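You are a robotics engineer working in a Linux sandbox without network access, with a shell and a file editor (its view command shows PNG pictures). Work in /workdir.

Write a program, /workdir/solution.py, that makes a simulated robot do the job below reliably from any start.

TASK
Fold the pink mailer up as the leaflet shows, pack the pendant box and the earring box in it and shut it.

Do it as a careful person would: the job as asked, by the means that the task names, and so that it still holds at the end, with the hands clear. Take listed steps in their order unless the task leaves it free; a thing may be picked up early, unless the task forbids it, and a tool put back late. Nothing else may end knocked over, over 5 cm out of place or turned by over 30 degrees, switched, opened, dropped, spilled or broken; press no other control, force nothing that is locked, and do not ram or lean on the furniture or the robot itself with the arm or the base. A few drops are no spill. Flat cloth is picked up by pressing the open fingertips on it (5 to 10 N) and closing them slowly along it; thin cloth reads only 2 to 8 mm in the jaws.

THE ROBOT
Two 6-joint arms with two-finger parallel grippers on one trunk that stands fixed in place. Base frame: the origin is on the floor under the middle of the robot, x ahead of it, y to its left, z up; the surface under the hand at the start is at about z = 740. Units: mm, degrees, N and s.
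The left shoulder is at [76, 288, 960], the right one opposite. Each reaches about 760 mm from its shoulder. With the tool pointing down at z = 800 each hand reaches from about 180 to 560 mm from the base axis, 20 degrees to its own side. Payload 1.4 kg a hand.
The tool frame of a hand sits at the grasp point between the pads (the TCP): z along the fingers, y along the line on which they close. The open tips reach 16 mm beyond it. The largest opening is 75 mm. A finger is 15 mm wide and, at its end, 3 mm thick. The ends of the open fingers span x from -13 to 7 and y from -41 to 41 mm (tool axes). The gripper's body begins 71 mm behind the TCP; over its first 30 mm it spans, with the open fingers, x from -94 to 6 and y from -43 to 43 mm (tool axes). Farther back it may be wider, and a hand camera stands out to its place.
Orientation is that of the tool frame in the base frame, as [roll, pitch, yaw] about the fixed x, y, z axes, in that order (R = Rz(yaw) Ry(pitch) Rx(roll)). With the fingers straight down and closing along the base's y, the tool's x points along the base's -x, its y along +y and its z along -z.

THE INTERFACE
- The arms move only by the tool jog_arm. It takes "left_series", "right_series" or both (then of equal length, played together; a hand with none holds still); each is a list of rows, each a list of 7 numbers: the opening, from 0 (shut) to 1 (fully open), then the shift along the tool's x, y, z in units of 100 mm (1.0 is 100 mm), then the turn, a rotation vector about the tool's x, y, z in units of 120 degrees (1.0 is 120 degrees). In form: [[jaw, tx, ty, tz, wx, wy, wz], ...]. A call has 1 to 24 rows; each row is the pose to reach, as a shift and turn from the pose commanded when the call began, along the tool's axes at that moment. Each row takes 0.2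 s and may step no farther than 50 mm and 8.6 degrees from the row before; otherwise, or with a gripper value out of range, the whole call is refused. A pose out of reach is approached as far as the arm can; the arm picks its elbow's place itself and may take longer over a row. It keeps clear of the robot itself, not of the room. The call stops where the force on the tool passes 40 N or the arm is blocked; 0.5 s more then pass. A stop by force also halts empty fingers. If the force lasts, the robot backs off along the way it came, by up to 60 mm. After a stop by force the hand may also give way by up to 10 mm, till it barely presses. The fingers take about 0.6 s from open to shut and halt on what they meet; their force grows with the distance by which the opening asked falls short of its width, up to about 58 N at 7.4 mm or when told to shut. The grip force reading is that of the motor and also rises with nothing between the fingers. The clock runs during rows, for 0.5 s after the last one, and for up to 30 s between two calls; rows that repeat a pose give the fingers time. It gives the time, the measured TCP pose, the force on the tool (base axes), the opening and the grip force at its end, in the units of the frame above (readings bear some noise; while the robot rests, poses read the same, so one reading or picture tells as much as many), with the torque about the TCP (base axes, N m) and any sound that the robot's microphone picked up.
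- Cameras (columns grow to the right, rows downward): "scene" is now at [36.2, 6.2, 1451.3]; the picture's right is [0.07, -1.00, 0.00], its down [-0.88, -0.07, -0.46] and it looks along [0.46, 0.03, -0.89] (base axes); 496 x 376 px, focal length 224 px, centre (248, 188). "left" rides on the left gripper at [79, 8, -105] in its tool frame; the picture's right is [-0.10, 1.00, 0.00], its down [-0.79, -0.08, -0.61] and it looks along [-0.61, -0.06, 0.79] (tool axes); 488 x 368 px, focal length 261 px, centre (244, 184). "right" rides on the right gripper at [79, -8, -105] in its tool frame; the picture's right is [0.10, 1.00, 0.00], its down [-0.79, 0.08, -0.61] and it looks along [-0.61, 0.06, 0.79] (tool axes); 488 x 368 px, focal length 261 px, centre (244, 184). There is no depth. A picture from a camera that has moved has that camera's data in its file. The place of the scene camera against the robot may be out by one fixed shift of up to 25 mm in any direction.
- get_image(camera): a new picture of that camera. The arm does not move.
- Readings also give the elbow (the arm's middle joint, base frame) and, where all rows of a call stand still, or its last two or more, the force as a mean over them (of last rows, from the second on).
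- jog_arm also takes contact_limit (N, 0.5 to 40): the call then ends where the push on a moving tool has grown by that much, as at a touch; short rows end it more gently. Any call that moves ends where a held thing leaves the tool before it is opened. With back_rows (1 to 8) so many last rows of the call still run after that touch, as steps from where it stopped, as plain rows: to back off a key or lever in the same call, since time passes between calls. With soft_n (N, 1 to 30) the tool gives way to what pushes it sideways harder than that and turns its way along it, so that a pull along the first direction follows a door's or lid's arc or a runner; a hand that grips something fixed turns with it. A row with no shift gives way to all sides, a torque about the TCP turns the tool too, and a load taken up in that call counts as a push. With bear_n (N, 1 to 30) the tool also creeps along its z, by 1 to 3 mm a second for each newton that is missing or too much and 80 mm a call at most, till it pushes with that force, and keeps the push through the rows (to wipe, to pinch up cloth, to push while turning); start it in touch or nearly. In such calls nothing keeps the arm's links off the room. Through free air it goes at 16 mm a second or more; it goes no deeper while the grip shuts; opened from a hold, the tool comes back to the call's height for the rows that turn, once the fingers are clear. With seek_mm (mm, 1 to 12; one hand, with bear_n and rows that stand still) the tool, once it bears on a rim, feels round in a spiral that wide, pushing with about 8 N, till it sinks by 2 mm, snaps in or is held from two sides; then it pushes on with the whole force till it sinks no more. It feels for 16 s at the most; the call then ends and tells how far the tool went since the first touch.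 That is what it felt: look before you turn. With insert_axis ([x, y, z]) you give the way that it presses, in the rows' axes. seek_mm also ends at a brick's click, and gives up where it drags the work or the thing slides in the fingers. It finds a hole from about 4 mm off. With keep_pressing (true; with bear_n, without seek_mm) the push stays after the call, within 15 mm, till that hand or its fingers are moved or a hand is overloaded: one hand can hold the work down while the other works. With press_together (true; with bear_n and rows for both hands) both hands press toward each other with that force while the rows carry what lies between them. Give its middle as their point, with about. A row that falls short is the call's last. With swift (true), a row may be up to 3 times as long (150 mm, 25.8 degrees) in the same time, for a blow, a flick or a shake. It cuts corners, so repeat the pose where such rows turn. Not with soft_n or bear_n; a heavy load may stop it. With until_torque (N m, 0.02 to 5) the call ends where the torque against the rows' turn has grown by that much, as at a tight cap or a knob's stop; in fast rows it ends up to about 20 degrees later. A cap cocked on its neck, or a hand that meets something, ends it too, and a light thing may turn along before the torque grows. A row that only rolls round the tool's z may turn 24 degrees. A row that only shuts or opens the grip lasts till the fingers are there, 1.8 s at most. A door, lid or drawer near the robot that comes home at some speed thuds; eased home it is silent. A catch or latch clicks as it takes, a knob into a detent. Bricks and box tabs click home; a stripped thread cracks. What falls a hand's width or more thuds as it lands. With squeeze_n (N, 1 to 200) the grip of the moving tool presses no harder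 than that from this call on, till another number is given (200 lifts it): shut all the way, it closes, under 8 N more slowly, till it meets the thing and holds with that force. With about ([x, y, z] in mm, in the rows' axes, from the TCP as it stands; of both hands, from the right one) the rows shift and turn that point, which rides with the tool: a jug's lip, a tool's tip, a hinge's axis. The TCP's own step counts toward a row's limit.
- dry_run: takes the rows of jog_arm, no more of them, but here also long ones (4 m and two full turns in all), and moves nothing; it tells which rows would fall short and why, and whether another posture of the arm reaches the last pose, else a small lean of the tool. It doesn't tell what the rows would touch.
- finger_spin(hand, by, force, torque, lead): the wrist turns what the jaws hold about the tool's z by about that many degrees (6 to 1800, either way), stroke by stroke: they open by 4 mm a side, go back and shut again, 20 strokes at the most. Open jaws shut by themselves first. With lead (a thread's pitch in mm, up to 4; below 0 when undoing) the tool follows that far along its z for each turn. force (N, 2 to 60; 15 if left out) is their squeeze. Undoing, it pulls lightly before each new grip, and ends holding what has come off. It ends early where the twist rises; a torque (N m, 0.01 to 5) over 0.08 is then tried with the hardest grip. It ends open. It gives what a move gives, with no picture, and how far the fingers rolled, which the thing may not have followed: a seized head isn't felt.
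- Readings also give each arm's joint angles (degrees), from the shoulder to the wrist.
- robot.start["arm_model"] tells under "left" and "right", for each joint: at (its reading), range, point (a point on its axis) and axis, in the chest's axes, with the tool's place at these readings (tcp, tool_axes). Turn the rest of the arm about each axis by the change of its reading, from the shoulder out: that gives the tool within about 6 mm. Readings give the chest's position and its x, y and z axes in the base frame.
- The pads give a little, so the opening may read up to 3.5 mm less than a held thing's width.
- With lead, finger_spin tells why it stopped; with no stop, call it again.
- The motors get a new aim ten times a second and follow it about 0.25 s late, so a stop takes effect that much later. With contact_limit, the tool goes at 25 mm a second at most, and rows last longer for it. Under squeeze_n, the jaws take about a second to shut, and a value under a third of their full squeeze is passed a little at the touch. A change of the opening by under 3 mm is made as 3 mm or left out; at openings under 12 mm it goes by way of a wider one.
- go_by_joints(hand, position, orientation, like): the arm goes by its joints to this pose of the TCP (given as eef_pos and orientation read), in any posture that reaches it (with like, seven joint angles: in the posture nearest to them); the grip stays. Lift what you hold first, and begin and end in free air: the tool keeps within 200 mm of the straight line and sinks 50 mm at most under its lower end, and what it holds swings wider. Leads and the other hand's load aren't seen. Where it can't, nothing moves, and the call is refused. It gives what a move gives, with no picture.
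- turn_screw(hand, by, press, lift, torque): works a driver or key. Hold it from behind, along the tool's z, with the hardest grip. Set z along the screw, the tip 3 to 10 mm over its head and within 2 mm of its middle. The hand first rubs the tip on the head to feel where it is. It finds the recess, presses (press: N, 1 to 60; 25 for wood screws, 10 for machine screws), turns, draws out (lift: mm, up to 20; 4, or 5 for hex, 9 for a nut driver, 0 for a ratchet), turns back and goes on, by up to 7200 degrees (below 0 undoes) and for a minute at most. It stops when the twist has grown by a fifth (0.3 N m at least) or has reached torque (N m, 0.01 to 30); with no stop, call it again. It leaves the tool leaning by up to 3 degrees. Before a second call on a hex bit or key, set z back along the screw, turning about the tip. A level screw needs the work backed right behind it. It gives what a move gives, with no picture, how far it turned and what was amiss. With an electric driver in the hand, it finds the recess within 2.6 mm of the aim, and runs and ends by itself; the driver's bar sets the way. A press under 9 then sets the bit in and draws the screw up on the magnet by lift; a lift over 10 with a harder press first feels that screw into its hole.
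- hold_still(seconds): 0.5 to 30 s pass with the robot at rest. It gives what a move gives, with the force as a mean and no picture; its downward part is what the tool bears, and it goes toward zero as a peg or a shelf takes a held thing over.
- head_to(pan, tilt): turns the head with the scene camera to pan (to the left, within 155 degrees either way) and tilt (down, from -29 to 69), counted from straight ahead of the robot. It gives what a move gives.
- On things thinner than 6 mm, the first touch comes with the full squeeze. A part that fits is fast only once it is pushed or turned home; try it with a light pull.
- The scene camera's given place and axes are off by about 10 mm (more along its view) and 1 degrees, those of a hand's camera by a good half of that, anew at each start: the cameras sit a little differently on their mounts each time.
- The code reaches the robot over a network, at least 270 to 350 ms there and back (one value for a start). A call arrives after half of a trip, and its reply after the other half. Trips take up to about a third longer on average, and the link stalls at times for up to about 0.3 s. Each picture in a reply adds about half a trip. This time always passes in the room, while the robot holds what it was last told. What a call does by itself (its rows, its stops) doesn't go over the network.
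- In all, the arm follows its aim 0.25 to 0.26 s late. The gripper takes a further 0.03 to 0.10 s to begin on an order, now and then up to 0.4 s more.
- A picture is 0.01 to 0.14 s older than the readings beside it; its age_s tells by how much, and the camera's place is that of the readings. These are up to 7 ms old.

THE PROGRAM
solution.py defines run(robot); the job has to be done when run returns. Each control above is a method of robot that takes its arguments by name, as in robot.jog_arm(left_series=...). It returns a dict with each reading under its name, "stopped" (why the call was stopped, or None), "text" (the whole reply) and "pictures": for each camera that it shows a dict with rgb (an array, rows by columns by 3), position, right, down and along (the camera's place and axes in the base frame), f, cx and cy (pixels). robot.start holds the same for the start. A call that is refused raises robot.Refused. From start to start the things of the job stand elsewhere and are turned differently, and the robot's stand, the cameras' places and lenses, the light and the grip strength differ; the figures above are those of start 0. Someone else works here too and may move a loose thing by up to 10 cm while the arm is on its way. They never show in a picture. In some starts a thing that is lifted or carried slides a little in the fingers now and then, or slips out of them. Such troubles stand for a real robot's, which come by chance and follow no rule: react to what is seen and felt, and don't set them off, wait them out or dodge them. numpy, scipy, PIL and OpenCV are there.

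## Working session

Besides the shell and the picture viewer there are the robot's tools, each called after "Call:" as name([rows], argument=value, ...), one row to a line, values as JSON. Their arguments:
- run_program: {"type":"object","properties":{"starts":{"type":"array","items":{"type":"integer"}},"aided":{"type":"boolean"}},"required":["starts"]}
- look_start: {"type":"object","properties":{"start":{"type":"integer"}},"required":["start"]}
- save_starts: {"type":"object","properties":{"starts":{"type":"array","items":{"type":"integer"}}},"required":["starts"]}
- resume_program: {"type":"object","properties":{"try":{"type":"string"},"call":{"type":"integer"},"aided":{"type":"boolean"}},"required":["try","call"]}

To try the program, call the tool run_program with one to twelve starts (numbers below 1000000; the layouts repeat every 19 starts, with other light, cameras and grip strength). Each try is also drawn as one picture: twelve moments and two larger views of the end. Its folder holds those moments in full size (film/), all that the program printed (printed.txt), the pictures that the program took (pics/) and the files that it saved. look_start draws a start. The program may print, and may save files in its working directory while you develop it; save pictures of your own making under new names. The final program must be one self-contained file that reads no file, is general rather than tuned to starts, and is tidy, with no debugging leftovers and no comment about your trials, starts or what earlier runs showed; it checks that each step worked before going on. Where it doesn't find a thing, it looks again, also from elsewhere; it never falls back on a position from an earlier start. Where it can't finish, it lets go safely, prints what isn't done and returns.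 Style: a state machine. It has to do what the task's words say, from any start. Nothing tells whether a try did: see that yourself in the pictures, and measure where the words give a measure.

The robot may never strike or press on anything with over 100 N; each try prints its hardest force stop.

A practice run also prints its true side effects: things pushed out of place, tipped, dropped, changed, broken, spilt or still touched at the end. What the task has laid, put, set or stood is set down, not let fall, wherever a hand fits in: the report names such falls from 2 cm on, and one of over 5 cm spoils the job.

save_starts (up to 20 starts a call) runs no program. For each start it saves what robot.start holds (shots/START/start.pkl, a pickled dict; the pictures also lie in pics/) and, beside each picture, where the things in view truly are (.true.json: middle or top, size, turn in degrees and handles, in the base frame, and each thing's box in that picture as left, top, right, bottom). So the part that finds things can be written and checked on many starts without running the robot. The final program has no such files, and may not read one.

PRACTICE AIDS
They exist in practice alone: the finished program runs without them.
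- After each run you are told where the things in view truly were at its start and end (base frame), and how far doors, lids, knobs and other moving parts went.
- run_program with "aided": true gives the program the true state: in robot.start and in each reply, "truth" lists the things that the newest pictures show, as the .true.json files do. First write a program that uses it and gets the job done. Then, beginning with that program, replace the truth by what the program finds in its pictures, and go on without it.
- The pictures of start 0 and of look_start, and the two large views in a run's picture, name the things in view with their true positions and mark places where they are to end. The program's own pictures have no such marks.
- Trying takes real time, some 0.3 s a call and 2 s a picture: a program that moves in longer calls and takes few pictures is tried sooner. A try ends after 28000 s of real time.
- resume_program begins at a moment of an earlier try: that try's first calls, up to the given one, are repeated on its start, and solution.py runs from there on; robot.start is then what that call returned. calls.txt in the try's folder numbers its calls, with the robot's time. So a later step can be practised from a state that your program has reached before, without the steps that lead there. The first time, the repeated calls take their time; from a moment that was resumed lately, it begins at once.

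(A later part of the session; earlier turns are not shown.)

```bash
cd /workdir && cat src/e_motion.py src/f_watch.py
```

```text
# ---------------------------------------------------------------- moving the arms

ROBOT_BODY = np.r_[balls(sheet(vec(100, -430, 880), 62 * EX, 860 * EY, 25), 14),
                   balls(sheet(vec(150, -430, 780), 70 * EZ, 860 * EY, 25), 23)]
MOST_ROWS = 24
FULL_SQUEEZE = 200
MOST_LEAD = 100.0    # a command farther ahead of the hand counts as blocked
PARK = np.array([-22.0, 8, 100, 66, 90, -8])


@dataclass
class Aim:
    """A pose for a hand, in the mailer's frame."""
    place: np.ndarray          # where the working point is to be
    axes: np.ndarray
    jaw: float = 0.0           # opening in mm
    force: tuple = (0, 0, 0)   # what the working point is to push with
    point: tuple = (0, 0, 0)   # the working point, from midway between the tips, in the tool's axes
    folds: dict = field(default_factory=dict)  # the creases that stand otherwise by then

    def moved(self, shift, **changes):
        return replace(self, place=np.add(self.place, shift), **changes)

    def pushing(self, force):
        return replace(self, force=force)

    def slack(self):
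        return replace(self, force=(0, 0, 0))

    def drawn_back(self, distance, **changes):
        return self.moved(-distance * self.axes[:, 2], **changes)

    def tip(self, mailer):
        return mailer.world(self.place - self.axes @ self.point), mailer.axes @ self.axes


class Motion:
    """Moves the soft arms: each command leads its target by the friction and the load to be expected."""

    def __init__(self, robot):
        self.robot = robot
        self.arms = {hand: Arm(hand, robot.start) for hand in SIDE}
        self.mailer = None
        self.things = {}  # balls that outline the other things on the table
        self.clicks = 0   # how many clicks the microphone has picked up
        self.chance = np.random.default_rng(0)

    # -- commands

    def jog(self, series, **options):
        """Plays (joint command, opening) rows of equal number for one hand or both."""
        rows, arguments = self.divided(series), {}
        before = {hand: (arm.command, arm.q) for hand, arm in self.arms.items()}
        for hand in rows:
            arm, (commands, jaws) = self.arms[hand], zip(*rows[hand][:MOST_ROWS])
            start, chain = Chain(hand, arm.command), Chain(hand, commands)
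            shifts, turns = (chain.tcp - start.tcp) @ start.axes / 100, rotvec(start.axes.T @ chain.axes) / 120
            arguments[hand + "_series"] = np.c_[np.clip(np.array(jaws) / OPEN, 0, 1), shifts, turns].tolist()
            arm.adrift |= arm.asked < arm.opening - 1 < max(jaws)
            arm.command, arm.jaw, arm.asked = commands[-1], jaws[-1], jaws[-1]
        reply, done = self.robot.jog_arm(**arguments, **options), MOST_ROWS
        for arm in self.arms.values():
            arm.read(reply)
        self.clicks += "".join(re.findall(r"heard: .*", reply["text"])).count("click")
        slip = re.search(r"row (\d+).*left the tool", reply["stopped"] or "")
        short = re.search(r"(\w+) hand out of reach.*?row (\d+).*?short by (?!0\.0 mm and \d\.)([\d.]+)",
                          reply["text"])
        if slip:
            done = int(slip[1])
            for hand in rows:
                self.arms[hand].command = self.arms[hand].q
                rows[hand] += rows[hand][-1:]
            self.press_again(rows, before)
        elif short:
            for hand in rows:
                commands = [before[hand][0]] + [q for q, _ in rows[hand][:int(short[2])]]
                self.arms[hand].fall_short(*commands[-2:], float(short[3]) * (hand == short[1]))
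            raise (Crowded if "other arm" in reply["text"] else Trouble)(f"the {short[1]} hand fell short of its aim")
        elif reply["stopped"]:
            for hand in rows:
                self.arms[hand].halt()
            self.press_again(rows, before)
            raise Trouble(f"an arm stopped: {reply['stopped']}")
        if len(rows[hand]) > done:
            self.jog({hand: rest[done:] for hand, rest in rows.items()}, **options)

    def divided(self, series):
        """The rows, with more between them wherever a step would be too long."""
        rows, last = {hand: [] for hand in series}, {hand: self.arms[hand].command for hand in series}
        for step in zip(*series.values()):
            ends = [Chain(hand, [last[hand], q]) for hand, (q, _) in zip(series, step)]
            parts = 1 + int(max(max(norm(c.tcp[1] - c.tcp[0]) / 45, norm(rotvec(c.axes[0].T @ c.axes[1])) / 8)
                                for c in ends))
            for hand, (q, jaw) in zip(series, step):
                rows[hand] += [(between, jaw) for between in np.linspace(last[hand], q, parts + 1)[1:]]
                last[hand] = q
        return rows

    def press_again(self, moved, before):
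        """A stop also sets the resting arm's command to where that arm stood, which takes its push away."""
        for hand in set(SIDE) - set(moved):
            arm = self.arms[hand]
            command, arm.command = before[hand]
            if arm.push.any():
                self.jog({hand: [(command, arm.jaw)] * 2})

    def lead(self, hand, targets, jaws, pushes):
        arm, rows = self.arms[hand], []
        if (joint_margin(np.array(targets)) < np.minimum(1, joint_margin(arm.target) - .5)).any():
            raise Trouble(f"the {hand} hand cannot reach its aim")
        for q, jaw, push in zip(targets, jaws, pushes):
            arm.drift = np.clip(arm.drift + (q - arm.target) / .1, -1, 1)
            arm.target, arm.push = q, push
            rows.append((q + PLAY * arm.drift + arm.trim + push * (1 / STIFFNESS + FLEX), jaw))
        return rows

    def torques(self, hand, q, aim):
        """Torques for the aim's push, or for as much of it as keeps the command near and off the robot's body."""
        chain = Chain(hand, q)
        push = chain.torques(chain.tcp + chain.axes @ (TIP + aim.point), self.mailer.axes @ aim.force)
        pushes = np.linspace(0, 1, 21)[:, None] * push
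        commands = q + pushes * (1 / STIFFNESS + FLEX)
        room = self.arms[hand].clearance(commands, aim.jaw, ROBOT_BODY).min(0)
        able = (room >= min(room[0], 0)) & (norm(Chain(hand, commands).tcp - chain.tcp) < MOST_LEAD)
        return pushes[able][-1]

    def move(self, step=12, least=1, **aims):
        """Takes one hand or both through their aims in straight lines, `step` mm a row."""
        series = {hand: [] for hand in aims}
        for ends in zip(*aims.values()):
            legs = [(self.arms[hand].tip(self.arms[hand].target), aim.tip(self.mailer))
                    for hand, aim in zip(aims, ends)]
            count = max(least, *(int(max(norm(b[0] - a[0]), 3 * norm(rotvec(a[1].T @ b[1]))) / step) + 1
                                 for a, b in legs))
            share = np.linspace(0, 1, count + 1)[1:, None]
            for hand, aim, (a, b) in zip(aims, ends, legs):
                arm = self.arms[hand]
                targets = arm.posture(a[0] + share * (b[0] - a[0]), a[1] @ turn(share * rotvec(a[1].T @ b[1])))
                push = self.torques(hand, targets[-1], aim)
                series[hand] += self.lead(hand, targets, arm.jaw + share[:, 0] * (aim.jaw - arm.jaw),
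                                          arm.push + share * (push - arm.push))
                arm.jaw = aim.jaw
        self.jog(series)

    def grip(self, hand, jaw, squeeze=FULL_SQUEEZE):
        self.arms[hand].squeeze = squeeze
        self.jog({hand: [(self.arms[hand].command, jaw)]}, squeeze_n=squeeze)
        return self.arms[hand].opening

    def settle(self, hand, within=1.2):
        """In free air, trims away what friction has left between the target and the readings."""
        arm = self.arms[hand]
        for _ in range(4):
            if norm(arm.tip()[0] - arm.tip(arm.target)[0]) < within:
                return
            miss, changed = arm.target - arm.q, arm.resume()
            off = np.abs(miss) > .08
            arm.drift = np.where(off, np.clip(arm.drift + 1.2 * np.sign(miss), -1, 1), arm.drift)
            arm.trim = np.clip(arm.trim + .7 * miss * off * (not changed), -1.2, 1.2)
            self.jog({hand: self.lead(hand, [arm.target], [arm.jaw], [arm.push])})

    def where(self, hand, point=(0, 0, 0)):
        """Where a working point of the hand has got to, in the mailer's frame."""
        tip, axes = self.arms[hand].tip(self.arms[hand].strained())
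        return self.mailer.local(tip + axes @ point)

    def now(self, hand):
        """The aim at which the hand stays as it is, without pushing."""
        tip, axes = self.arms[hand].tip(self.arms[hand].target)
        return Aim(self.mailer.local(tip), self.mailer.axes.T @ axes, self.arms[hand].jaw)

    def drive(self, hand, aims, most=4.0, within=3.0):
        """Goes through aims against a load, pushing up to `most` N harder wherever the hand lags. Gives the last lag."""
        arm, extra, lag = self.arms[hand], 0.0, 0.0
        for aim in aims:
            way = np.array(aim.force) / max(norm(aim.force), 1e-6)
            for _ in range(3):
                self.move(step=7, least=2, **{hand: [replace(aim, force=aim.force + extra * way)]})
                lag, spent = (aim.place - self.where(hand, aim.point)) @ way, extra >= most
                chain = Chain(hand, arm.q)
                levers = chain.torques(chain.tcp + chain.axes @ TIP, self.mailer.axes @ way)
                give = levers ** 2 @ np.radians(1000 / STIFFNESS + 1000 * FLEX)
                extra = np.clip(extra + .8 * lag / (give + .5), -norm(aim.force) / 2, most)
                if lag < within or spent:
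                    break
        return lag

    def insist(self, most, within, step, **aims):
        """Goes to one aim a hand, and aims up to `most` mm beyond while the hands lag."""
        shift = np.zeros(3)
        for _ in range(3):
            self.move(step=step, least=3, **{hand: [aim.moved(shift)] for hand, aim in aims.items()})
            lag = np.mean([aim.place - self.where(hand, aim.point) for hand, aim in aims.items()], 0)
            if norm(lag) < within:
                break
            shift = (shift + .8 * lag) * min(1, most / norm(shift + .8 * lag))

    # -- free moves

    def posture(self, hand, aim):
        return self.arms[hand].posture(*aim.tip(self.mailer))

    def obstacles(self, hand):
        other = self.arms[OTHER[hand]]
        around = [ROBOT_BODY, other.outline(other.q, other.jaw) + [0, 0, 0, 15], *self.things.values()]
        return np.concatenate(around + ([self.mailer.outline()] if self.mailer else []))

    def room(self, hand, postures, jaw, obstacles):
        arm = self.arms[hand]
        room = [*arm.clearance(postures, jaw, obstacles), *arm.headroom(postures, jaw)]
        if arm.load:
            room.append((norm(obstacles[:, :3] - arm.tip(postures)[0][:, None]) - obstacles[:, 3]).min(1) - arm.load)
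        return np.min(room, axis=0)

    def apart(self, hand, postures, jaw):
        """For each posture, how far the arm keeps from the other one."""
        other = self.arms[OTHER[hand]]
        return self.arms[hand].clearance(postures, jaw, other.outline(other.q, other.jaw)).min(0)

    def route(self, hand, goal, jaw, berth):
        """Postures between which the arm can go straight by its joints, with a berth for the other arm; or None."""
        arm, obstacles, ends = self.arms[hand], self.obstacles(hand), np.array([self.arms[hand].target, goal])
        margin = min(14, joint_margin(ends).min() - .1)

        def rooms(postures):
            return np.array([self.room(hand, postures, jaw, obstacles), self.apart(hand, postures, jaw) - berth])

        at_ends, tips = rooms(ends), arm.tip(ends)[0]

        def spare(postures):
            needed = np.minimum(18, (at_ends[..., None] - 2 + .15 * norm(arm.tip(postures)[0] - tips[:, None])).min(1))
            return np.minimum((rooms(postures) - needed).min(0), joint_margin(postures) - margin)

        def free(a, b):
            postures = np.linspace(a, b, int(np.abs(b - a).max() / 2) + 4)
            return all((spare(postures[k::4]) >= 0).all() for k in (2, 0, 1, 3))

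        def ways_out(q):
            tip, axes = arm.tip(q)
            shifts = [-b * axes[:, 2] + u * EZ for b, u in ((70, 0), (0, 60), (50, 70), (0, 140), (130, 40))]
            return [[q]] + [[q, p] for p in arm.posture(tip + np.array(shifts), axes) if free(q, p)]

        def grown(tree):
            way = tree[self.chance.integers(len(tree))]
            tip, axes = arm.tip(way[-1])
            postures = arm.posture(tip + self.chance.normal(size=(12, 3)) * 45 + 20 * EZ,
                                   turn(self.chance.normal(size=(12, 3)) * 10) @ axes)
            best = postures[spare(postures).argmax()]
            return [way + [best]] if free(way[-1], best) else []

        outs, ins, tried = ways_out(ends[0]), ways_out(goal), set()
        for _ in range(150):
            for (i, out), (k, into) in itertools.product(enumerate(outs), enumerate(ins)):
                if (i, k) not in tried and (max(i, k) < 6 or i == len(outs) - 1 and k < 4 or k == len(ins) - 1 and i < 4):
                    tried.add((i, k))
                    if free(out[-1], into[-1]):
                        return out[1:] + into[::-1]
            homeward = [next((way for way in tree[:-4:-1] + tree[:6] if free(way[-1], PARK)), None) for tree in (outs, ins)]
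            if all(homeward):
                return homeward[0][1:] + [PARK] + homeward[1][::-1]
            outs, ins = (tree + ([] if way else grown(tree)) for tree, way in zip((outs, ins), homeward))
        return None

    def swing(self, hand, goal, jaw):
        """Takes an arm through free air to a posture."""
        arm = self.arms[hand]
        if joint_margin(goal) < 1:
            raise Trouble(f"the {hand} hand cannot reach its aim")
        widest, targets, last = max(jaw, arm.jaw), [], arm.target
        route = self.route(hand, goal, widest, 45) or self.route(hand, goal, widest, 15)
        if not route:
            raise Crowded(f"the {hand} hand finds no free way")
        for q in route:
            share = np.linspace(0, 1, int(np.abs(q - last).max() / 5) + 3)[1:, None]
            targets += list(last + (q - last) * (share + share ** 2 * (3 - 2 * share)) / 2)
            last = q
        arm.trim = np.zeros(6)
        rows = self.lead(hand, targets, np.linspace(arm.jaw, jaw, len(targets)), np.zeros((len(targets), 6)))
        self.jog({hand: rows}, squeeze_n=arm.squeeze if arm.load else FULL_SQUEEZE)
        arm.resume()

    def travel(self, hand, aim):
        self.swing(hand, self.posture(hand, aim), aim.jaw)

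    def park(self, hand):
        if norm(PARK - self.arms[hand].target) > 8:
            self.swing(hand, PARK, self.arms[hand].jaw)


# ---------------------------------------------------------------- looking

LEANS = [(0, 0)] + list(itertools.product((12, 24, 36, 46, 55, 64), range(0, 360, 20)))
POSES = np.array([tool(camera, *lean) for camera in range(0, 360, 15) for lean in LEANS])
GAZE = vec(-sin(20), 0, cos(20))            # a hand's camera sees best along this way, past the fingertips
EFFORT = np.array([2, 1.5, 1.5, 1, 1, .6])  # how much a degree of each joint counts
HEAD_POSES = [(10, 62), (-25, 58), (40, 58), (10, 45)]
HAND_DOUBT, SCENE_DOUBT = (1, .25), (3, .2)  # of a calibrated camera's place, in mm and degrees
CALIBRATION_VIEWS = 11


def corner(axes, way):
    """The point of the shut fingertips that leads when they move that way."""
    lead = np.clip(np.einsum("...i,...ij->...j", way, axes) / .15, -1, 1)
    return vec(1.75 + 6.25 * lead[..., 0], 2 * lead[..., 1], 0)


class Watch(Motion):
    """Keeps the models of the cameras, the mailer and the other things true to the pictures."""

    def __init__(self, robot):
        super().__init__(robot)
        self.balances, self.blocks, self.front_edge = {}, {}, None
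        self.scene_error = np.zeros(3), np.eye(3)
        self.fixed = set()  # creases that are locked at a right angle

    def blockers(self, camera, q=None):
        """The parts of the robot that may block a camera's sight; of its own arm, the hand at the readings q."""
        parts = [part for arm in self.arms.values() if arm.hand != camera for part in arm.blockers(arm.q, arm.opening)]
        return parts + (self.arms[camera].blockers(q, self.arms[camera].opening)[:4] if camera in SIDE else [])

    def view(self, camera, doubt=None):
        picture = self.robot.get_image(camera=camera)["pictures"][camera]
        if camera not in self.balances:
            self.balances[camera] = colour_balance(picture)
        if camera in SIDE:
            q = self.arms[camera].q
            pose, blockers, doubt = self.arms[camera].camera(q), self.blockers(camera, q), doubt or HAND_DOUBT
        else:
            (place, axes), (shift, twist) = given_pose(picture), self.scene_error
            pose, blockers, doubt = (place + shift, axes @ twist), self.blockers(camera), doubt or SCENE_DOUBT
        return View(picture, *pose, blockers, doubt, self.balances[camera], self.things.get("leaflet"))

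    def viewpoints(self, hand, target, distances, poses):
        """Postures in free air in which the hand's camera faces a point from one of these distances."""
        arm = self.arms[hand]
        postures = np.concatenate([arm.posture(target - poses @ (arm.mount[0] + distance * GAZE - TIP), poses)
                                   for distance in distances])
        postures = postures[joint_margin(postures) > 10]
        if len(postures):
            room = np.minimum(self.room(hand, postures, arm.jaw, self.obstacles(hand)[::2]),
                              self.apart(hand, postures, arm.jaw) - 40)
            postures = postures[room > np.clip(np.sort(room)[-40:][0], 25, 45)]
        if not len(postures):
            raise Crowded(f"the {hand} hand finds no place to look from")
        return postures

    def camera_at(self, hand, q):
        return Camera(self.robot.start["pictures"][hand], *self.arms[hand].camera(q), self.blockers(hand, q))

    # -- the table

    def survey(self):
        """Finds the flat blank, the leaflet, the board, the boxes and the table's edge with the scene camera."""
        self.mailer = None
        for hand in SIDE:
            self.park(hand)
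        for pan, tilt in HEAD_POSES:
            self.robot.head_to(pan=pan, tilt=tilt)
            self.balances.clear()
            view = self.view("scene", (.01, .01))
            mailer, score = find_mailer(view, Mailer(400, 100, 0), 280, 180)
            if score > .6:
                self.mailer, _ = refine(mailer, [view], {"place": 10, "yaw": 3}, (15, 8))
                return self.note_things(view)
        raise Trouble("the mailer is nowhere in sight")

    def note_things(self, view):
        self.front_edge = find_front_edge(view)
        leaflet, score = find_leaflet(view, self.mailer)
        if score > 1:
            self.things["leaflet"] = leaflet
        for name in SIZES:
            block, score = find_block(view, Block(name, 400, -150, 0, 0 if name == "board" else SIZES["board"][2]), 330)
            if score > .7:
                self.note(block)

    def note(self, block):
        self.blocks[block.name], self.things[block.name] = block, block.outline()
        if block.floor == CARD:
            del self.things[block.name]

    # -- the cameras' and arms' errors

    def calibrate(self):
        """Looks at the flat blank from many sides and touches it with either hand, and fits the arms' errors."""
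        sightings, touches = ({hand: [] for hand in SIDE} for _ in range(2))
        before = self.view("scene")
        for hand, arm in self.arms.items():
            self.grip(hand, 0)
            postures = self.viewpoints(hand, self.mailer.world((50, 0, 0)), (210, 300), POSES[::5])
            apart = 1e4 - 1e3 * arm.frame(postures)[1][:, 2, 2] - norm(postures - arm.q)
            while len(sightings[hand]) < CALIBRATION_VIEWS and apart.max() > 0:
                q = postures[apart.argmax()]
                if self.camera_at(hand, q).edges(self.mailer).length.sum() < 750:
                    apart[apart.argmax()] = 0
                    continue
                apart = np.minimum(apart, norm((postures - q) * EFFORT))
                self.swing(hand, q, 0)
                sightings[hand] += self.sight(hand)
                self.fit_errors(sightings, touches)
            if len(sightings[hand]) < CALIBRATION_VIEWS:
                raise Trouble(f"the {hand} hand has too few views of the blank")
            touches[hand] = [self.touch(hand, lean) for lean in (10, 45)]
            self.park(hand)
        view = self.view("scene", (20, 1))
        if self.fit_errors(sightings, touches) > 6 or np.mean(view.evidence * before.evidence < 0) > .01:
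            raise Trouble("the views of the blank do not agree")
        refine(self.mailer, [view], {}, (45, 30, 20, 12, 8, 5, 4, 4))
        (shift, twist), (place, axes) = self.scene_error, view.given
        self.scene_error = shift + view.place - place, twist @ axes.T @ view.axes
        self.note_things(view)

    def sight(self, hand):
        """The readings, the camera's pose against the blank and that pose's weights, if the blank fits the picture."""
        view = self.view(hand, (15, 3))
        _, covariance = refine(self.mailer, [view], {}, (45, 30, 20, 12, 8, 5, 3, 2, 2))
        whiten = np.linalg.inv(np.linalg.cholesky(covariance[-6:, -6:] + np.diag(np.repeat([.5, .12], 3) ** 2)))
        sighting = (self.arms[hand].q, self.mailer.local(view.place), self.mailer.axes.T @ view.axes,
                    whiten @ np.kron(np.eye(2), self.mailer.axes))
        return [sighting] if view.misfit(self.mailer)[0] < .01 else []

    def touch(self, hand, lean):
        """Touches the blank lightly. Gives the readings there, and the point of the tool that touched."""
        leans, places = (10, 25, 35, 45, 55), list(itertools.product((-40, 0, 40), range(-180, 181, 60)))
        aims = [Aim(vec(*place, CARD), axes, point=corner(axes, -EZ)) for place in places
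                for axes in (self.mailer.axes.T @ tool(180, angle, 125 * SIDE[hand]) for angle in leans)]
        postures = np.array([self.posture(hand, aim) for aim in aims])
        room = np.minimum(3 * joint_margin(postures), self.arms[hand].clearance(postures, 0, ROBOT_BODY)[1])
        aim = aims[np.argmax(np.minimum(room, 50) - np.tile(np.abs(np.subtract(leans, lean)), len(places)) / 2)]
        self.travel(hand, aim.moved(30 * EZ))
        self.move(step=5, least=3, **{hand: [aim.moved(3 * EZ), aim.moved(-3 * EZ, force=-2.5 * EZ)]})
        touched = self.arms[hand].strained(), TIP + aim.point
        self.move(**{hand: [aim.moved(35 * EZ)]})
        return touched

    def fit_errors(self, sightings, touches):
        """Fits both arms' errors and the blank's pose to the sightings and touches. Gives the worst miss, in sigmas."""
        pose = np.array([self.mailer.x, self.mailer.y, self.mailer.yaw])

        def misses(x):
            mailer, found = Mailer(*x[:3]), [(x[:3] - pose) / [40, 40, 4], x[3:] / np.tile(ERROR_SIZES, 2)]
            for arm, errors in zip(self.arms.values(), x[3:].reshape(2, -1)):
                if sightings[arm.hand]:
                    q, places, axes, whiten = map(np.array, zip(*sightings[arm.hand]))
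                    place, turns = arm.camera(q, errors)
                    off = np.c_[places - mailer.local(place), rotvec(axes @ turns.transpose(0, 2, 1) @ mailer.axes)]
                    found.append(np.einsum("nij,nj->ni", whiten, off).ravel())
                if touches[arm.hand]:
                    q, points = map(np.array, zip(*touches[arm.hand]))
                    tcp, axes = arm.frame(q, errors)
                    found.append((tcp[:, 2] + dot(axes[:, 2], points) - TABLE - CARD) / .4)
            return np.concatenate(found)

        fit = least_squares(misses, np.r_[pose, *(arm.errors for arm in self.arms.values())], loss="soft_l1", f_scale=2)
        self.mailer = Mailer(*fit.x[:3])
        for arm, errors in zip(self.arms.values(), fit.x[3:].reshape(2, -1)):
            arm.errors = errors
        return np.abs(fit.fun).max()

    # -- the mailer, as it is folded

    def relocate(self):
        """Looks for the mailer anew with the scene camera, if it is not where it is thought to be."""
        view = self.view("scene")
        share, _ = view.misfit(self.mailer)
        if share > .02:
            mailer, _ = refine(find_mailer(view, self.mailer, 140, 45)[0], [view], {"place": 10, "yaw": 3}, (12, 8, 5))
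            if view.misfit(mailer)[0] < min(.7 * share, .04):
                self.mailer = mailer

    def glance(self, hand):
        """Just before a touch, trims the mailer's pose to what the hand's camera sees."""
        view = self.view(hand)
        mailer, _ = refine(self.mailer, [view], {"place": 2.5, "yaw": .8})
        share, area = view.misfit(mailer)
        if share > .015:
            moved, _ = refine(self.mailer, [view], {"place": 7, "yaw": 2.5}, (16, 10, 6, 4, 2.5, 2))
            if view.misfit(moved)[0] < share / 2:
                mailer, (share, area) = moved, view.misfit(moved)
        if share * area > 800 and share > .05 or norm(mailer.origin - self.mailer.origin) > 14:
            raise Trouble("the mailer is not where it was")
        self.mailer = mailer

    def viewpoint(self, hand, creases, known, views):
        """A new posture, near if possible, in which the hand's camera adds most to what is known of the pose and creases."""
        arm, count = self.arms[hand], 3 + len(CREASES)
        panels = [name for crease in creases for name in riders(crease)[:3]] or PANELS
        postures = self.viewpoints(hand, self.mailer.outline(panels)[:, :3].mean(0), (180, 270, 360), POSES[::4])
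        efforts = norm((postures - arm.q) * EFFORT)
        for view in views:
            efforts += 500 * (norm(arm.camera(postures)[0] - view.place) < 90)
        order = efforts.argsort()

        def cost(k):
            camera = self.camera_at(hand, postures[k])
            e = camera.edges(self.mailer)
            rows = np.c_[camera.slopes(self.mailer, e)] / (2.5 * e.noise[:, None])
            weights = rows.T @ rows + block_diag(np.linalg.inv(known), np.diag(np.repeat(HAND_DOUBT, 3) ** -2.0))
            return norm(vagueness(np.linalg.inv(weights)[:count, :count], creases)) + efforts[k] / 250

        return postures[min(order[np.unique(np.int32(np.linspace(0, 1, 70) ** 2 * (len(order) - 1)))], key=cost)]

    def look(self, hand, unsure):
        """Finds the mailer's pose, and each unsure crease's angle within its range, from up to three viewpoints."""
        count, views = 3 + len(CREASES), []
        unsure = {name: unsure[name] for name in CREASES if name in unsure and not name.endswith("top")}
        doubt = {name: 2.5 for name, fold in self.mailer.folds.items()
                 if (abs(fold) > 3 or name == "lid") and name not in self.fixed and not name.endswith("top")}
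        doubt.update(dict.fromkeys(unsure, 8), place=8, yaw=2.5)
        known = np.diag(doubts(doubt) ** 2)

        def fit(*reaches):
            mailer, covariance = refine(self.mailer, views, doubt, reaches)
            vague = [name for name, sigma in zip(CREASES, np.diag(covariance)[3:] ** .5) if sigma > 1.5 and name not in unsure]
            self.mailer = mailer.folded({name: self.mailer.folds[name] for name in vague})
            return covariance[:count, :count]

        while len(views) < 2 * bool(unsure) or len(views) < 3 and vagueness(known, unsure).max() > 1:
            self.swing(hand, self.viewpoint(hand, unsure, known, views), self.arms[hand].jaw)
            views.append(self.view(hand))
            fit(16, 10, 6, 4)
            for name, limits in unsure.items():
                inner = name.replace("outer", "inner")
                if inner != name and inner in unsure:
                    self.mailer = sweep(self.mailer, views, {name: limits, inner: unsure[inner]})
                    limits = self.mailer.folds[name] - 8, min(self.mailer.folds[name] + 8, 91)
                self.mailer = sweep(self.mailer, views, {name: limits})
            known = fit(6, 4, 2.5, 2)
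        if any(share > .04 and share * area > 500 for share, area in (view.misfit(self.mailer) for view in views)):
            raise Trouble("the mailer does not look as expected")


def vagueness(covariance, creases):
    """How unsure the mailer's pose and these creases are, against what will do."""
    sigma = np.diag(covariance) ** .5
    return np.r_[sigma[:3] / [1.6, 1.6, .7], [sigma[3 + CREASES.index(name)] / 1.8 for name in creases]]
```

```bash
cd /workdir && cat src/g_strokes.py src/h_holds.py
```

```text
# ---------------------------------------------------------------- planning strokes

FINGER = 3.0    # thickness of a fingertip
ELASTIC = 13.0  # a crease springs back fully from this angle
MOST_COST = 150


def lacking(have, need):
    """Cost of having less room than is wanted."""
    return 10 * (np.maximum(need - have, 0) / need) ** 2 + 20 * np.maximum(-have, 0) / need


def standing(mailer, but=()):
    """The card that stands clear of the table."""
    card = mailer.outline([name for name in PANELS if name not in but] + ["base"])
    return card[card[:, 2] > TABLE + 2 * CARD]


@dataclass
class Mark:
    """One moment of a stroke: how the mailer stands, where the fingertip is and how it pushes."""
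    mailer: Mailer
    place: np.ndarray
    way: np.ndarray
    force: float = 0.0
    gap: float = 0.0  # how far the fingers keep from the card

    def ahead(self, gap=10):
        return replace(self, place=self.place - gap * self.way, force=0, gap=gap)


class Strokes(Watch):
    """Chooses how to hold a hand so that only its fingertips touch the card, and pushes panels over."""

    def postures(self, hand, places, axes, points):
        tips = places - np.einsum("...ij,...j->...i", axes, np.asarray(points, float))
        return self.arms[hand].posture(self.mailer.world(tips), self.mailer.axes @ axes)

    def cost(self, hand, postures, jaw, force, mailer, touched, others=None):
        """How cramped each posture is, among the card, the other things, and the balls `others` or the other arm."""
        arm, other, chain = self.arms[hand], self.arms[OTHER[hand]], Chain(hand, postures)
        others = other.outline(other.q, other.jaw) if others is None else others
        push = chain.torques(chain.tcp + chain.axes @ TIP, force @ self.mailer.axes.T)
        commands, untouched = postures + (1 / STIFFNESS + FLEX) * push, standing(mailer, touched)
        around = np.concatenate([ROBOT_BODY, *self.things.values()])
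        terms = [3 * lacking(np.minimum(joint_margin(postures), joint_margin(commands) + 5), 16),
                 lacking(arm.headroom(postures, jaw)[1], 20),
                 lacking(np.min(arm.clearance(postures, jaw, around), 0), 30),
                 lacking(np.min(arm.clearance(postures, jaw, others), 0) - 25, 40),
                 lacking(arm.clearance(postures, jaw, mailer.outline())[1], 26)]
        if len(untouched):
            terms.append(lacking(arm.clearance(postures, jaw, untouched)[0], 14))
        if np.any(force):
            terms.append(3 * lacking(arm.clearance(commands, jaw, ROBOT_BODY).min(0) + 10, 20))
            terms.append(5 * (norm(Chain(hand, commands).tcp - chain.tcp) / MOST_LEAD) ** 4)
        return sum(terms)

    def best(self, hand, options, touched=(), others=None, bias=0):
        """Of several lists of aims, the one that leaves the most room."""
        costs = np.zeros((len(options), len(options[0])))
        for k, aims in enumerate(zip(*options)):
            places, axes, points, jaws, forces = (np.array([getattr(aim, key) for aim in aims], float)
                                                  for key in ("place", "axes", "point", "jaw", "force"))
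            postures = self.postures(hand, places, axes, points)
            able = (joint_margin(postures) > 3) & np.isfinite(costs).all(1)
            costs[~able, k] = np.inf
            if able.any():
                costs[able, k] = self.cost(hand, postures[able], jaws.max(), forces[able],
                                           self.mailer.folded(aims[0].folds), touched, others)
        chosen = np.argmin(costs.sum(1) + bias)
        self.accept(hand, costs[chosen], options[chosen])
        return options[chosen]

    def accept(self, hand, costs, aims):
        if max(costs) > MOST_COST:
            raise Trouble(f"the {hand} hand has no room for its stroke")

    def plan(self, hand, marks, touched):
        """Aims with which the shut fingers push the touched panels through the marks, the hand never ahead of them."""
        arm, steps = self.arms[hand], []
        for mark in marks:
            points = corner(POSES, mark.way)
            able = joint_margin(self.postures(hand, mark.place, POSES, points)) > 4
            if not able.any():
                raise Trouble(f"the {hand} hand cannot reach the {touched[0]}")
            axes, points, back, pushed = POSES[able], points[able], np.full(able.sum(), 40.0), mark.mailer.outline(touched)
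            for _ in range(7):
                postures = self.postures(hand, mark.place - back[:, None] * mark.way, axes, points)
                back = np.clip(back - arm.clearance(postures, 0, pushed)[0] + .7 * mark.gap, 0, 40)
            postures = self.postures(hand, mark.place - back[:, None] * mark.way, axes, points)
            cost = self.cost(hand, postures, 0, mark.force * mark.way, mark.mailer, touched)
            cost += (back / 8) ** 2 + lacking(arm.headroom(postures, 0)[0], 4) + 1e3 * (joint_margin(postures) < 3)
            card, way = mark.mailer.outline(riders(touched[0]))[::2], np.r_[self.mailer.axes @ mark.way, 0]
            cost += 2 * lacking(arm.clearance(postures, 0, np.r_[card + 30 * way, card + 60 * way])[1], 12)
            kept = np.argsort(cost)[:500]
            steps.append([values[kept] for values in (cost, postures, axes, points, back)])
        total, links = steps[0][0], []
        for before, after in zip(steps, steps[1:]):
            change = after[1][:, None] - before[1]
            ways = total + dot(change, change) / 300
            links.append(ways.argmin(1))
            total = ways.min(1) + after[0]
        chosen = [total.argmin()]
        for link in links[::-1]:
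            chosen.insert(0, link[chosen[0]])
        aims = [Aim(mark.place - back[k] * mark.way, axes[k], 0, mark.force * mark.way, points[k])
                for mark, (_, _, axes, points, back), k in zip(marks, steps, chosen)]
        self.accept(hand, [step[0][k] for step, k in zip(steps, chosen)], aims)
        return aims

    def swept(self, hand, aims):
        return np.concatenate([self.arms[hand].outline(self.posture(hand, aim), aim.jaw) for aim in aims])

    def mark_on(self, name, angle, point, moment=0, panel=None, way=1, folds=None):
        """The mark for folding a crease further (`way` 1) or back (-1) to an angle, by a point of the flat blank."""
        mailer = self.mailer.folded({**(folds or {}), name: angle})
        axes, shift = mailer.frames[panel or name]
        radius = (vec(*point, 0) - PANELS[name].hinge) @ PANELS[name].outward
        bent = np.clip(way * (angle - self.mailer.folds[name]) / ELASTIC, 0, 1)
        return Mark(mailer, shift + axes @ vec(*point, CARD * (way < 0)), way * axes[:, 2], bent * moment / radius)

    def riding(self, aim, name, before, after):
        """Where an aim that rides on a panel comes to when the folds change."""
        (a, p), (b, q) = (self.mailer.folded(folds).frames[name] for folds in (before, after))
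        return replace(aim, place=b @ a.T @ (aim.place - p) + q, axes=b @ a.T @ aim.axes, folds=after)

    def carried(self, aim, goal):
        """Where an aim that rides with the mailer comes to when the mailer goes to `goal`."""
        spin = self.mailer.axes.T @ goal.axes
        return replace(aim, place=self.mailer.local(goal.world(aim.place)), axes=spin @ aim.axes, force=spin @ aim.force)

    def approach(self, hand, *aims, within=2.0):
        """Travels to the first aim, checks from there where the mailer is, and comes to rest at the last."""
        self.travel(hand, aims[0])
        self.glance(hand)
        self.move(**{hand: aims[-1:]})
        self.settle(hand, within)

    def push(self, hand, marks, touched, rest):
        """Pushes a panel through the marks, and lets it spring back. At the mark `rest` it has left the fingers.

        Gives how far the fingers stayed short of the last mark.
        """
        aims = self.plan(hand, marks, touched)
        self.approach(hand, aims[0], within=2.5)
        self.move(step=7, **{hand: aims[1:]})
        lag = (aims[-1].place - self.where(hand, aims[-1].point)) @ marks[-1].way
        back = aims[-2:rest:-1] + [aims[rest].moved(-8 * marks[rest].way)]
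        self.move(step=14, **{hand: [aim.slack() for aim in back]})
        return lag


# ---------------------------------------------------------------- holding and moving the mailer

def side_wall(side):
    return [f"{side} {name}" for name in ("outer wall", "wall top", "inner wall")]


def ears(side):
    return [f"{side} back ear", f"{side} front ear"]


WALL_MIDDLE = 84.5       # Y of the middle of a rolled side wall
WALL_TOP = 66.0
DOUBLE_WALL = (6, 13.5)  # what the jaws read on a side wall that is latched


@dataclass
class Hold:
    hand: str
    kind: str            # "pin", "clasp", "wall" or "rim"
    force: np.ndarray
    way_out: np.ndarray
    place: np.ndarray = None  # where the fingers have come to rest on the mailer


class Holds(Strokes):
    """Ways in which one hand keeps the mailer still for the other, and in which the mailer is moved."""

    def __init__(self, robot):
        super().__init__(robot)
        self.holds = {}

    def holding(self, hand):
        return self.holds[hand].kind if hand in self.holds else None

    def bear_down(self, hand, aim, kind, force, way_out):
        self.holds[hand] = Hold(hand, kind, force, way_out)
        self.move(least=3, **{hand: [aim.pushing(-3 * EZ), aim.pushing(force)]})
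        self.holds[hand].place = self.where(hand)

    def slipped(self, hand):
        hold = self.holds.get(hand)
        return bool(hold) and hold.kind != "pin" and (hold.place is None or norm(self.where(hand) - hold.place) > 10)

    def release(self, hand):
        """Lets go of the mailer, if this hand holds it."""
        hold = self.holds.pop(hand, None)
        if hold:
            aim = self.now(hand)
            self.move(least=3, **{hand: [aim.pushing(hold.force / 6), aim]})
            if hold.kind != "pin":
                self.grip(hand, 25)
            self.move(**{hand: [aim.moved(hold.way_out, jaw=self.arms[hand].jaw)]})

    def clear(self, *hands):
        for hand in hands:
            self.release(hand)
            self.park(hand)

    def pin(self, hand, places, stroke, wall, most):
        """Presses the flat card on the table with shut fingers, clear of the other hand's stroke and the wall's swing.

        Of the places, those near the wall hold best, and those near the table's edge do not hold at all.
        """
        self.park(OTHER[hand])
        poses = POSES[::2][POSES[::2, 2, 2] < -cos(47)]
        levers = [.25 * abs(x - PANELS[wall].hinge[0]) + 5 * lacking(self.mailer.x + x - self.front_edge, 60) for x, _ in places]
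        options = [[Aim(vec(*place, CARD), axes, 0, -20 * EZ, corner(axes, -EZ))] for place in places for axes in poses]
        card = [standing(self.mailer.folded({wall: angle}))[::2] for angle in np.arange(most, self.mailer.folds[wall], -9)]
        others = np.r_[self.swept(OTHER[hand], stroke), np.concatenate(card) - [0, 0, 0, 20]]
        aim = self.best(hand, options, others=others, bias=np.add.outer(levers, 16 * (1 + poses[:, 2, 2])).ravel())[0].slack()
        self.approach(hand, aim.moved(25 * EZ), aim.moved(3 * EZ))
        self.bear_down(hand, aim, "pin", -20 * EZ, 25 * EZ)

    def clasp(self, hand):
        """Draws the half-raised front wall upright between the jaws, and presses its foot on the table."""
        s, options = SIDE[hand], []
        for y, lean in itertools.product((25, 35, 45), (25, 30, 35, 40)):
            axes = turn(-3 * EY) @ tool(90 * s, lean, 90 * s)
            options.append([Aim(vec(x, s * y, CARD), axes, jaw,
                                point=corner(axes, -EZ) * EX + np.sign(axes[0, 1]) * jaw / 2 * EY)
                            for x, jaw in ((-48, 66), (-51, 3))])
        middle = balls(self.mailer.world(sheet(vec(-100, 0, 60), 200 * EX, 200 * EZ, 20)), -10)
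        wide, shut = self.best(hand, options, ["front wall"], middle)
        self.approach(hand, wide.moved(70 * EZ), wide.moved(5 * EZ))
        self.move(least=3, **{hand: [wide.pushing(-4 * EZ)]})
        self.move(step=2.5, **{hand: [shut.pushing(-4 * EZ)]})
        self.grip(hand, 0, 40)
        self.bear_down(hand, replace(shut, jaw=0), "clasp", -16 * EZ, 70 * EZ)

    def take_wall(self, hand):
        """Grips the latched side wall on the hand's own side, and presses it on the table."""
        options = [[Aim(vec(x, SIDE[hand] * WALL_MIDDLE, 40), tool(camera, lean, 180), 30, -12 * EZ)]
                   for x in (-20, -10, 0) for lean in (10, 20, 30, 40) for camera in (180, 0)]
        aim = self.best(hand, options, side_wall(hand) + ears(hand))[0].slack()
        self.approach(hand, aim.drawn_back(45))
        self.move(**{hand: [aim]})
        self.settle(hand, 1.5)
        if not DOUBLE_WALL[0] < self.grip(hand, 0) < DOUBLE_WALL[1]:
            raise Trouble(f"the {hand} hand has missed its wall")
        self.bear_down(hand, replace(aim, jaw=0), "wall", -12 * EZ, 70 * EZ)

    def take_rim(self, hand):
        """Sets the slightly open jaws on the outer edge of a side wall, out of the lid's way."""
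        s, jaw, force, options = SIDE[hand], 10, vec(0, -3 * SIDE[hand], -16), []
        for lean, x in itertools.product((52, 58), (-15, 0)):
            axes = tool(180, lean, 90 * s)
            options.append([Aim(vec(x, s * (89.5 - jaw * cos(lean)), WALL_TOP), axes, jaw, force,
                                vec(2, np.sign(axes[2, 1]) * jaw / 2, 0))])
        aim = self.best(hand, options, PANELS)[0].slack()
        self.approach(hand, aim.moved((0, 22 * s, 10)), aim.moved((0, 10 * s, 4)), within=1.2)
        self.move(step=4, least=3, **{hand: [aim.moved((0, -3 * s, 4))]})
        self.bear_down(hand, aim.moved(-3 * s * EY), "rim", force, vec(0, 30 * s, 30))

    # -- moving the mailer

    def gap(self, mailer, names=("leaflet", *SIZES)):
        """How far the mailer keeps from these things."""
        card = cKDTree(mailer.outline()[:, :3])
        return min([(card.query(thing[:, :3])[0] - thing[:, 3]).min() for name, thing in self.things.items() if name in names] + [100])

    def course(self, goal):
        """Poses by which the mailer gets to `goal`, turning early or late so as to keep off the other things."""
        start, end = np.array([[m.x, m.y, wrap(m.yaw)] for m in (self.mailer, goal)])
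        share = np.linspace(0, 1, 9)[1:, None]
        courses = [[Mailer(*pose, self.mailer.folds) for pose in start + (end - start) * share ** np.array(haste)]
                   for haste in ((1, 1, 1), (1, 1, 2), (1, 1, .6), (2, .7, 2), (.7, 2, 2))]
        return max(courses, key=lambda course: min(15, *map(self.gap, course)))

    def carry(self, goal, clamp=5, press=3):
        """Clamps the mailer between both hands, by a flat edge or a wall on either side, and slides it on the table."""
        course = self.course(goal)
        edges = {"back ear": (78, 135), "inner wall": (0, WALL_END), "front ear": (-78, 135)}
        flat = [(x, y) for name, (x, y) in edges.items()
                if all(self.mailer.place(f"{side} {name}", (x, s * y, 0))[2] < 2 for side, s in SIDE.items())]
        aims = self.clamping(flat, 11, course) if flat else self.clamping([(-10, WALL_MIDDLE + 5)], 35, course)

        def both(make):
            return {hand: make(aims[hand], s) for hand, s in SIDE.items()}

        def along(aim, s):
            path = [self.carried(aim.pushing((0, -s * clamp, -press)), pose) for pose in course]
            way = path[-1].place - aim.place
            return [a.pushing(a.force + .9 * press * way / max(norm(way), 20)) for a in path]

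        for hand, s in SIDE.items():
            self.travel(hand, aims[hand].moved((0, 12 * s, 30)))
        self.glance("right")
        self.move(step=6, **both(lambda a, s: [a.moved(12 * s * EY, force=-press * EZ)]))
        self.move(step=3, least=4, **both(lambda a, s: [a.pushing((0, -s * force, -press)) for force in (3, clamp + 1)]))
        paths = both(along)
        self.move(step=8, **{hand: path[:-1] for hand, path in paths.items()})
        self.insist(25, 5, 8, **{hand: path[-1] for hand, path in paths.items()})
        self.mailer = course[-1]
        self.move(step=8, least=3, **both(lambda a, s: [a.moved(12 * s * EY, force=-EZ), a.moved((0, 24 * s, 8)),
                                                        a.moved((0, 28 * s, 50))]))

    def clamping(self, spots, lean, course):
        """For each hand, the aim at the pair of edges by which both can best follow the course."""
        choices = []
        for spot, hand in itertools.product(spots, SIDE):
            s, tilts = SIDE[hand], np.arange(0, 45, 5)
            aims = [Aim(vec(spot[0], s * (spot[1] + 1.5), 0), turn(-tilt * EY) @ tool(180, lean, 90 * s),
                        point=(7.5 * min(1, tilt / 10), 0, 0)) for tilt in tilts]
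            costs = .06 * tilts
            for ridden in zip(*([aim.moved(14 * s * EY), self.carried(aim, course[3]), self.carried(aim, course[-1])]
                                for aim in aims)):
                postures = np.array([self.posture(hand, aim) for aim in ridden])
                costs = costs + self.cost(hand, postures, 0, 0 * EZ, Mailer(0, 0, 0), PANELS, ROBOT_BODY)
                costs[joint_margin(postures) < 3] = np.inf
            choices.append((costs.min(), aims[costs.argmin()]))
        left, right = min(zip(choices[::2], choices[1::2]), key=lambda pair: pair[0][0] + pair[1][0])
        self.accept("left", [left[0]], [left[1]])
        self.accept("right", [right[0]], [right[1]])
        return {"left": left[1], "right": right[1]}

    def drag(self, hand, goal):
        """Lifts the mailer a little with the hand that grips it, and sets it down at `goal`."""
        aim, course = self.now(hand), self.course(goal)
        self.move(least=3, **{hand: [aim, aim.moved(10 * EZ)]})
        self.move(**{hand: [self.carried(aim.moved(10 * EZ), pose) for pose in course[1::2]]})
        self.mailer = course[-1]
        self.move(least=3, **{hand: [aim, aim.pushing(self.holds[hand].force)]})
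```

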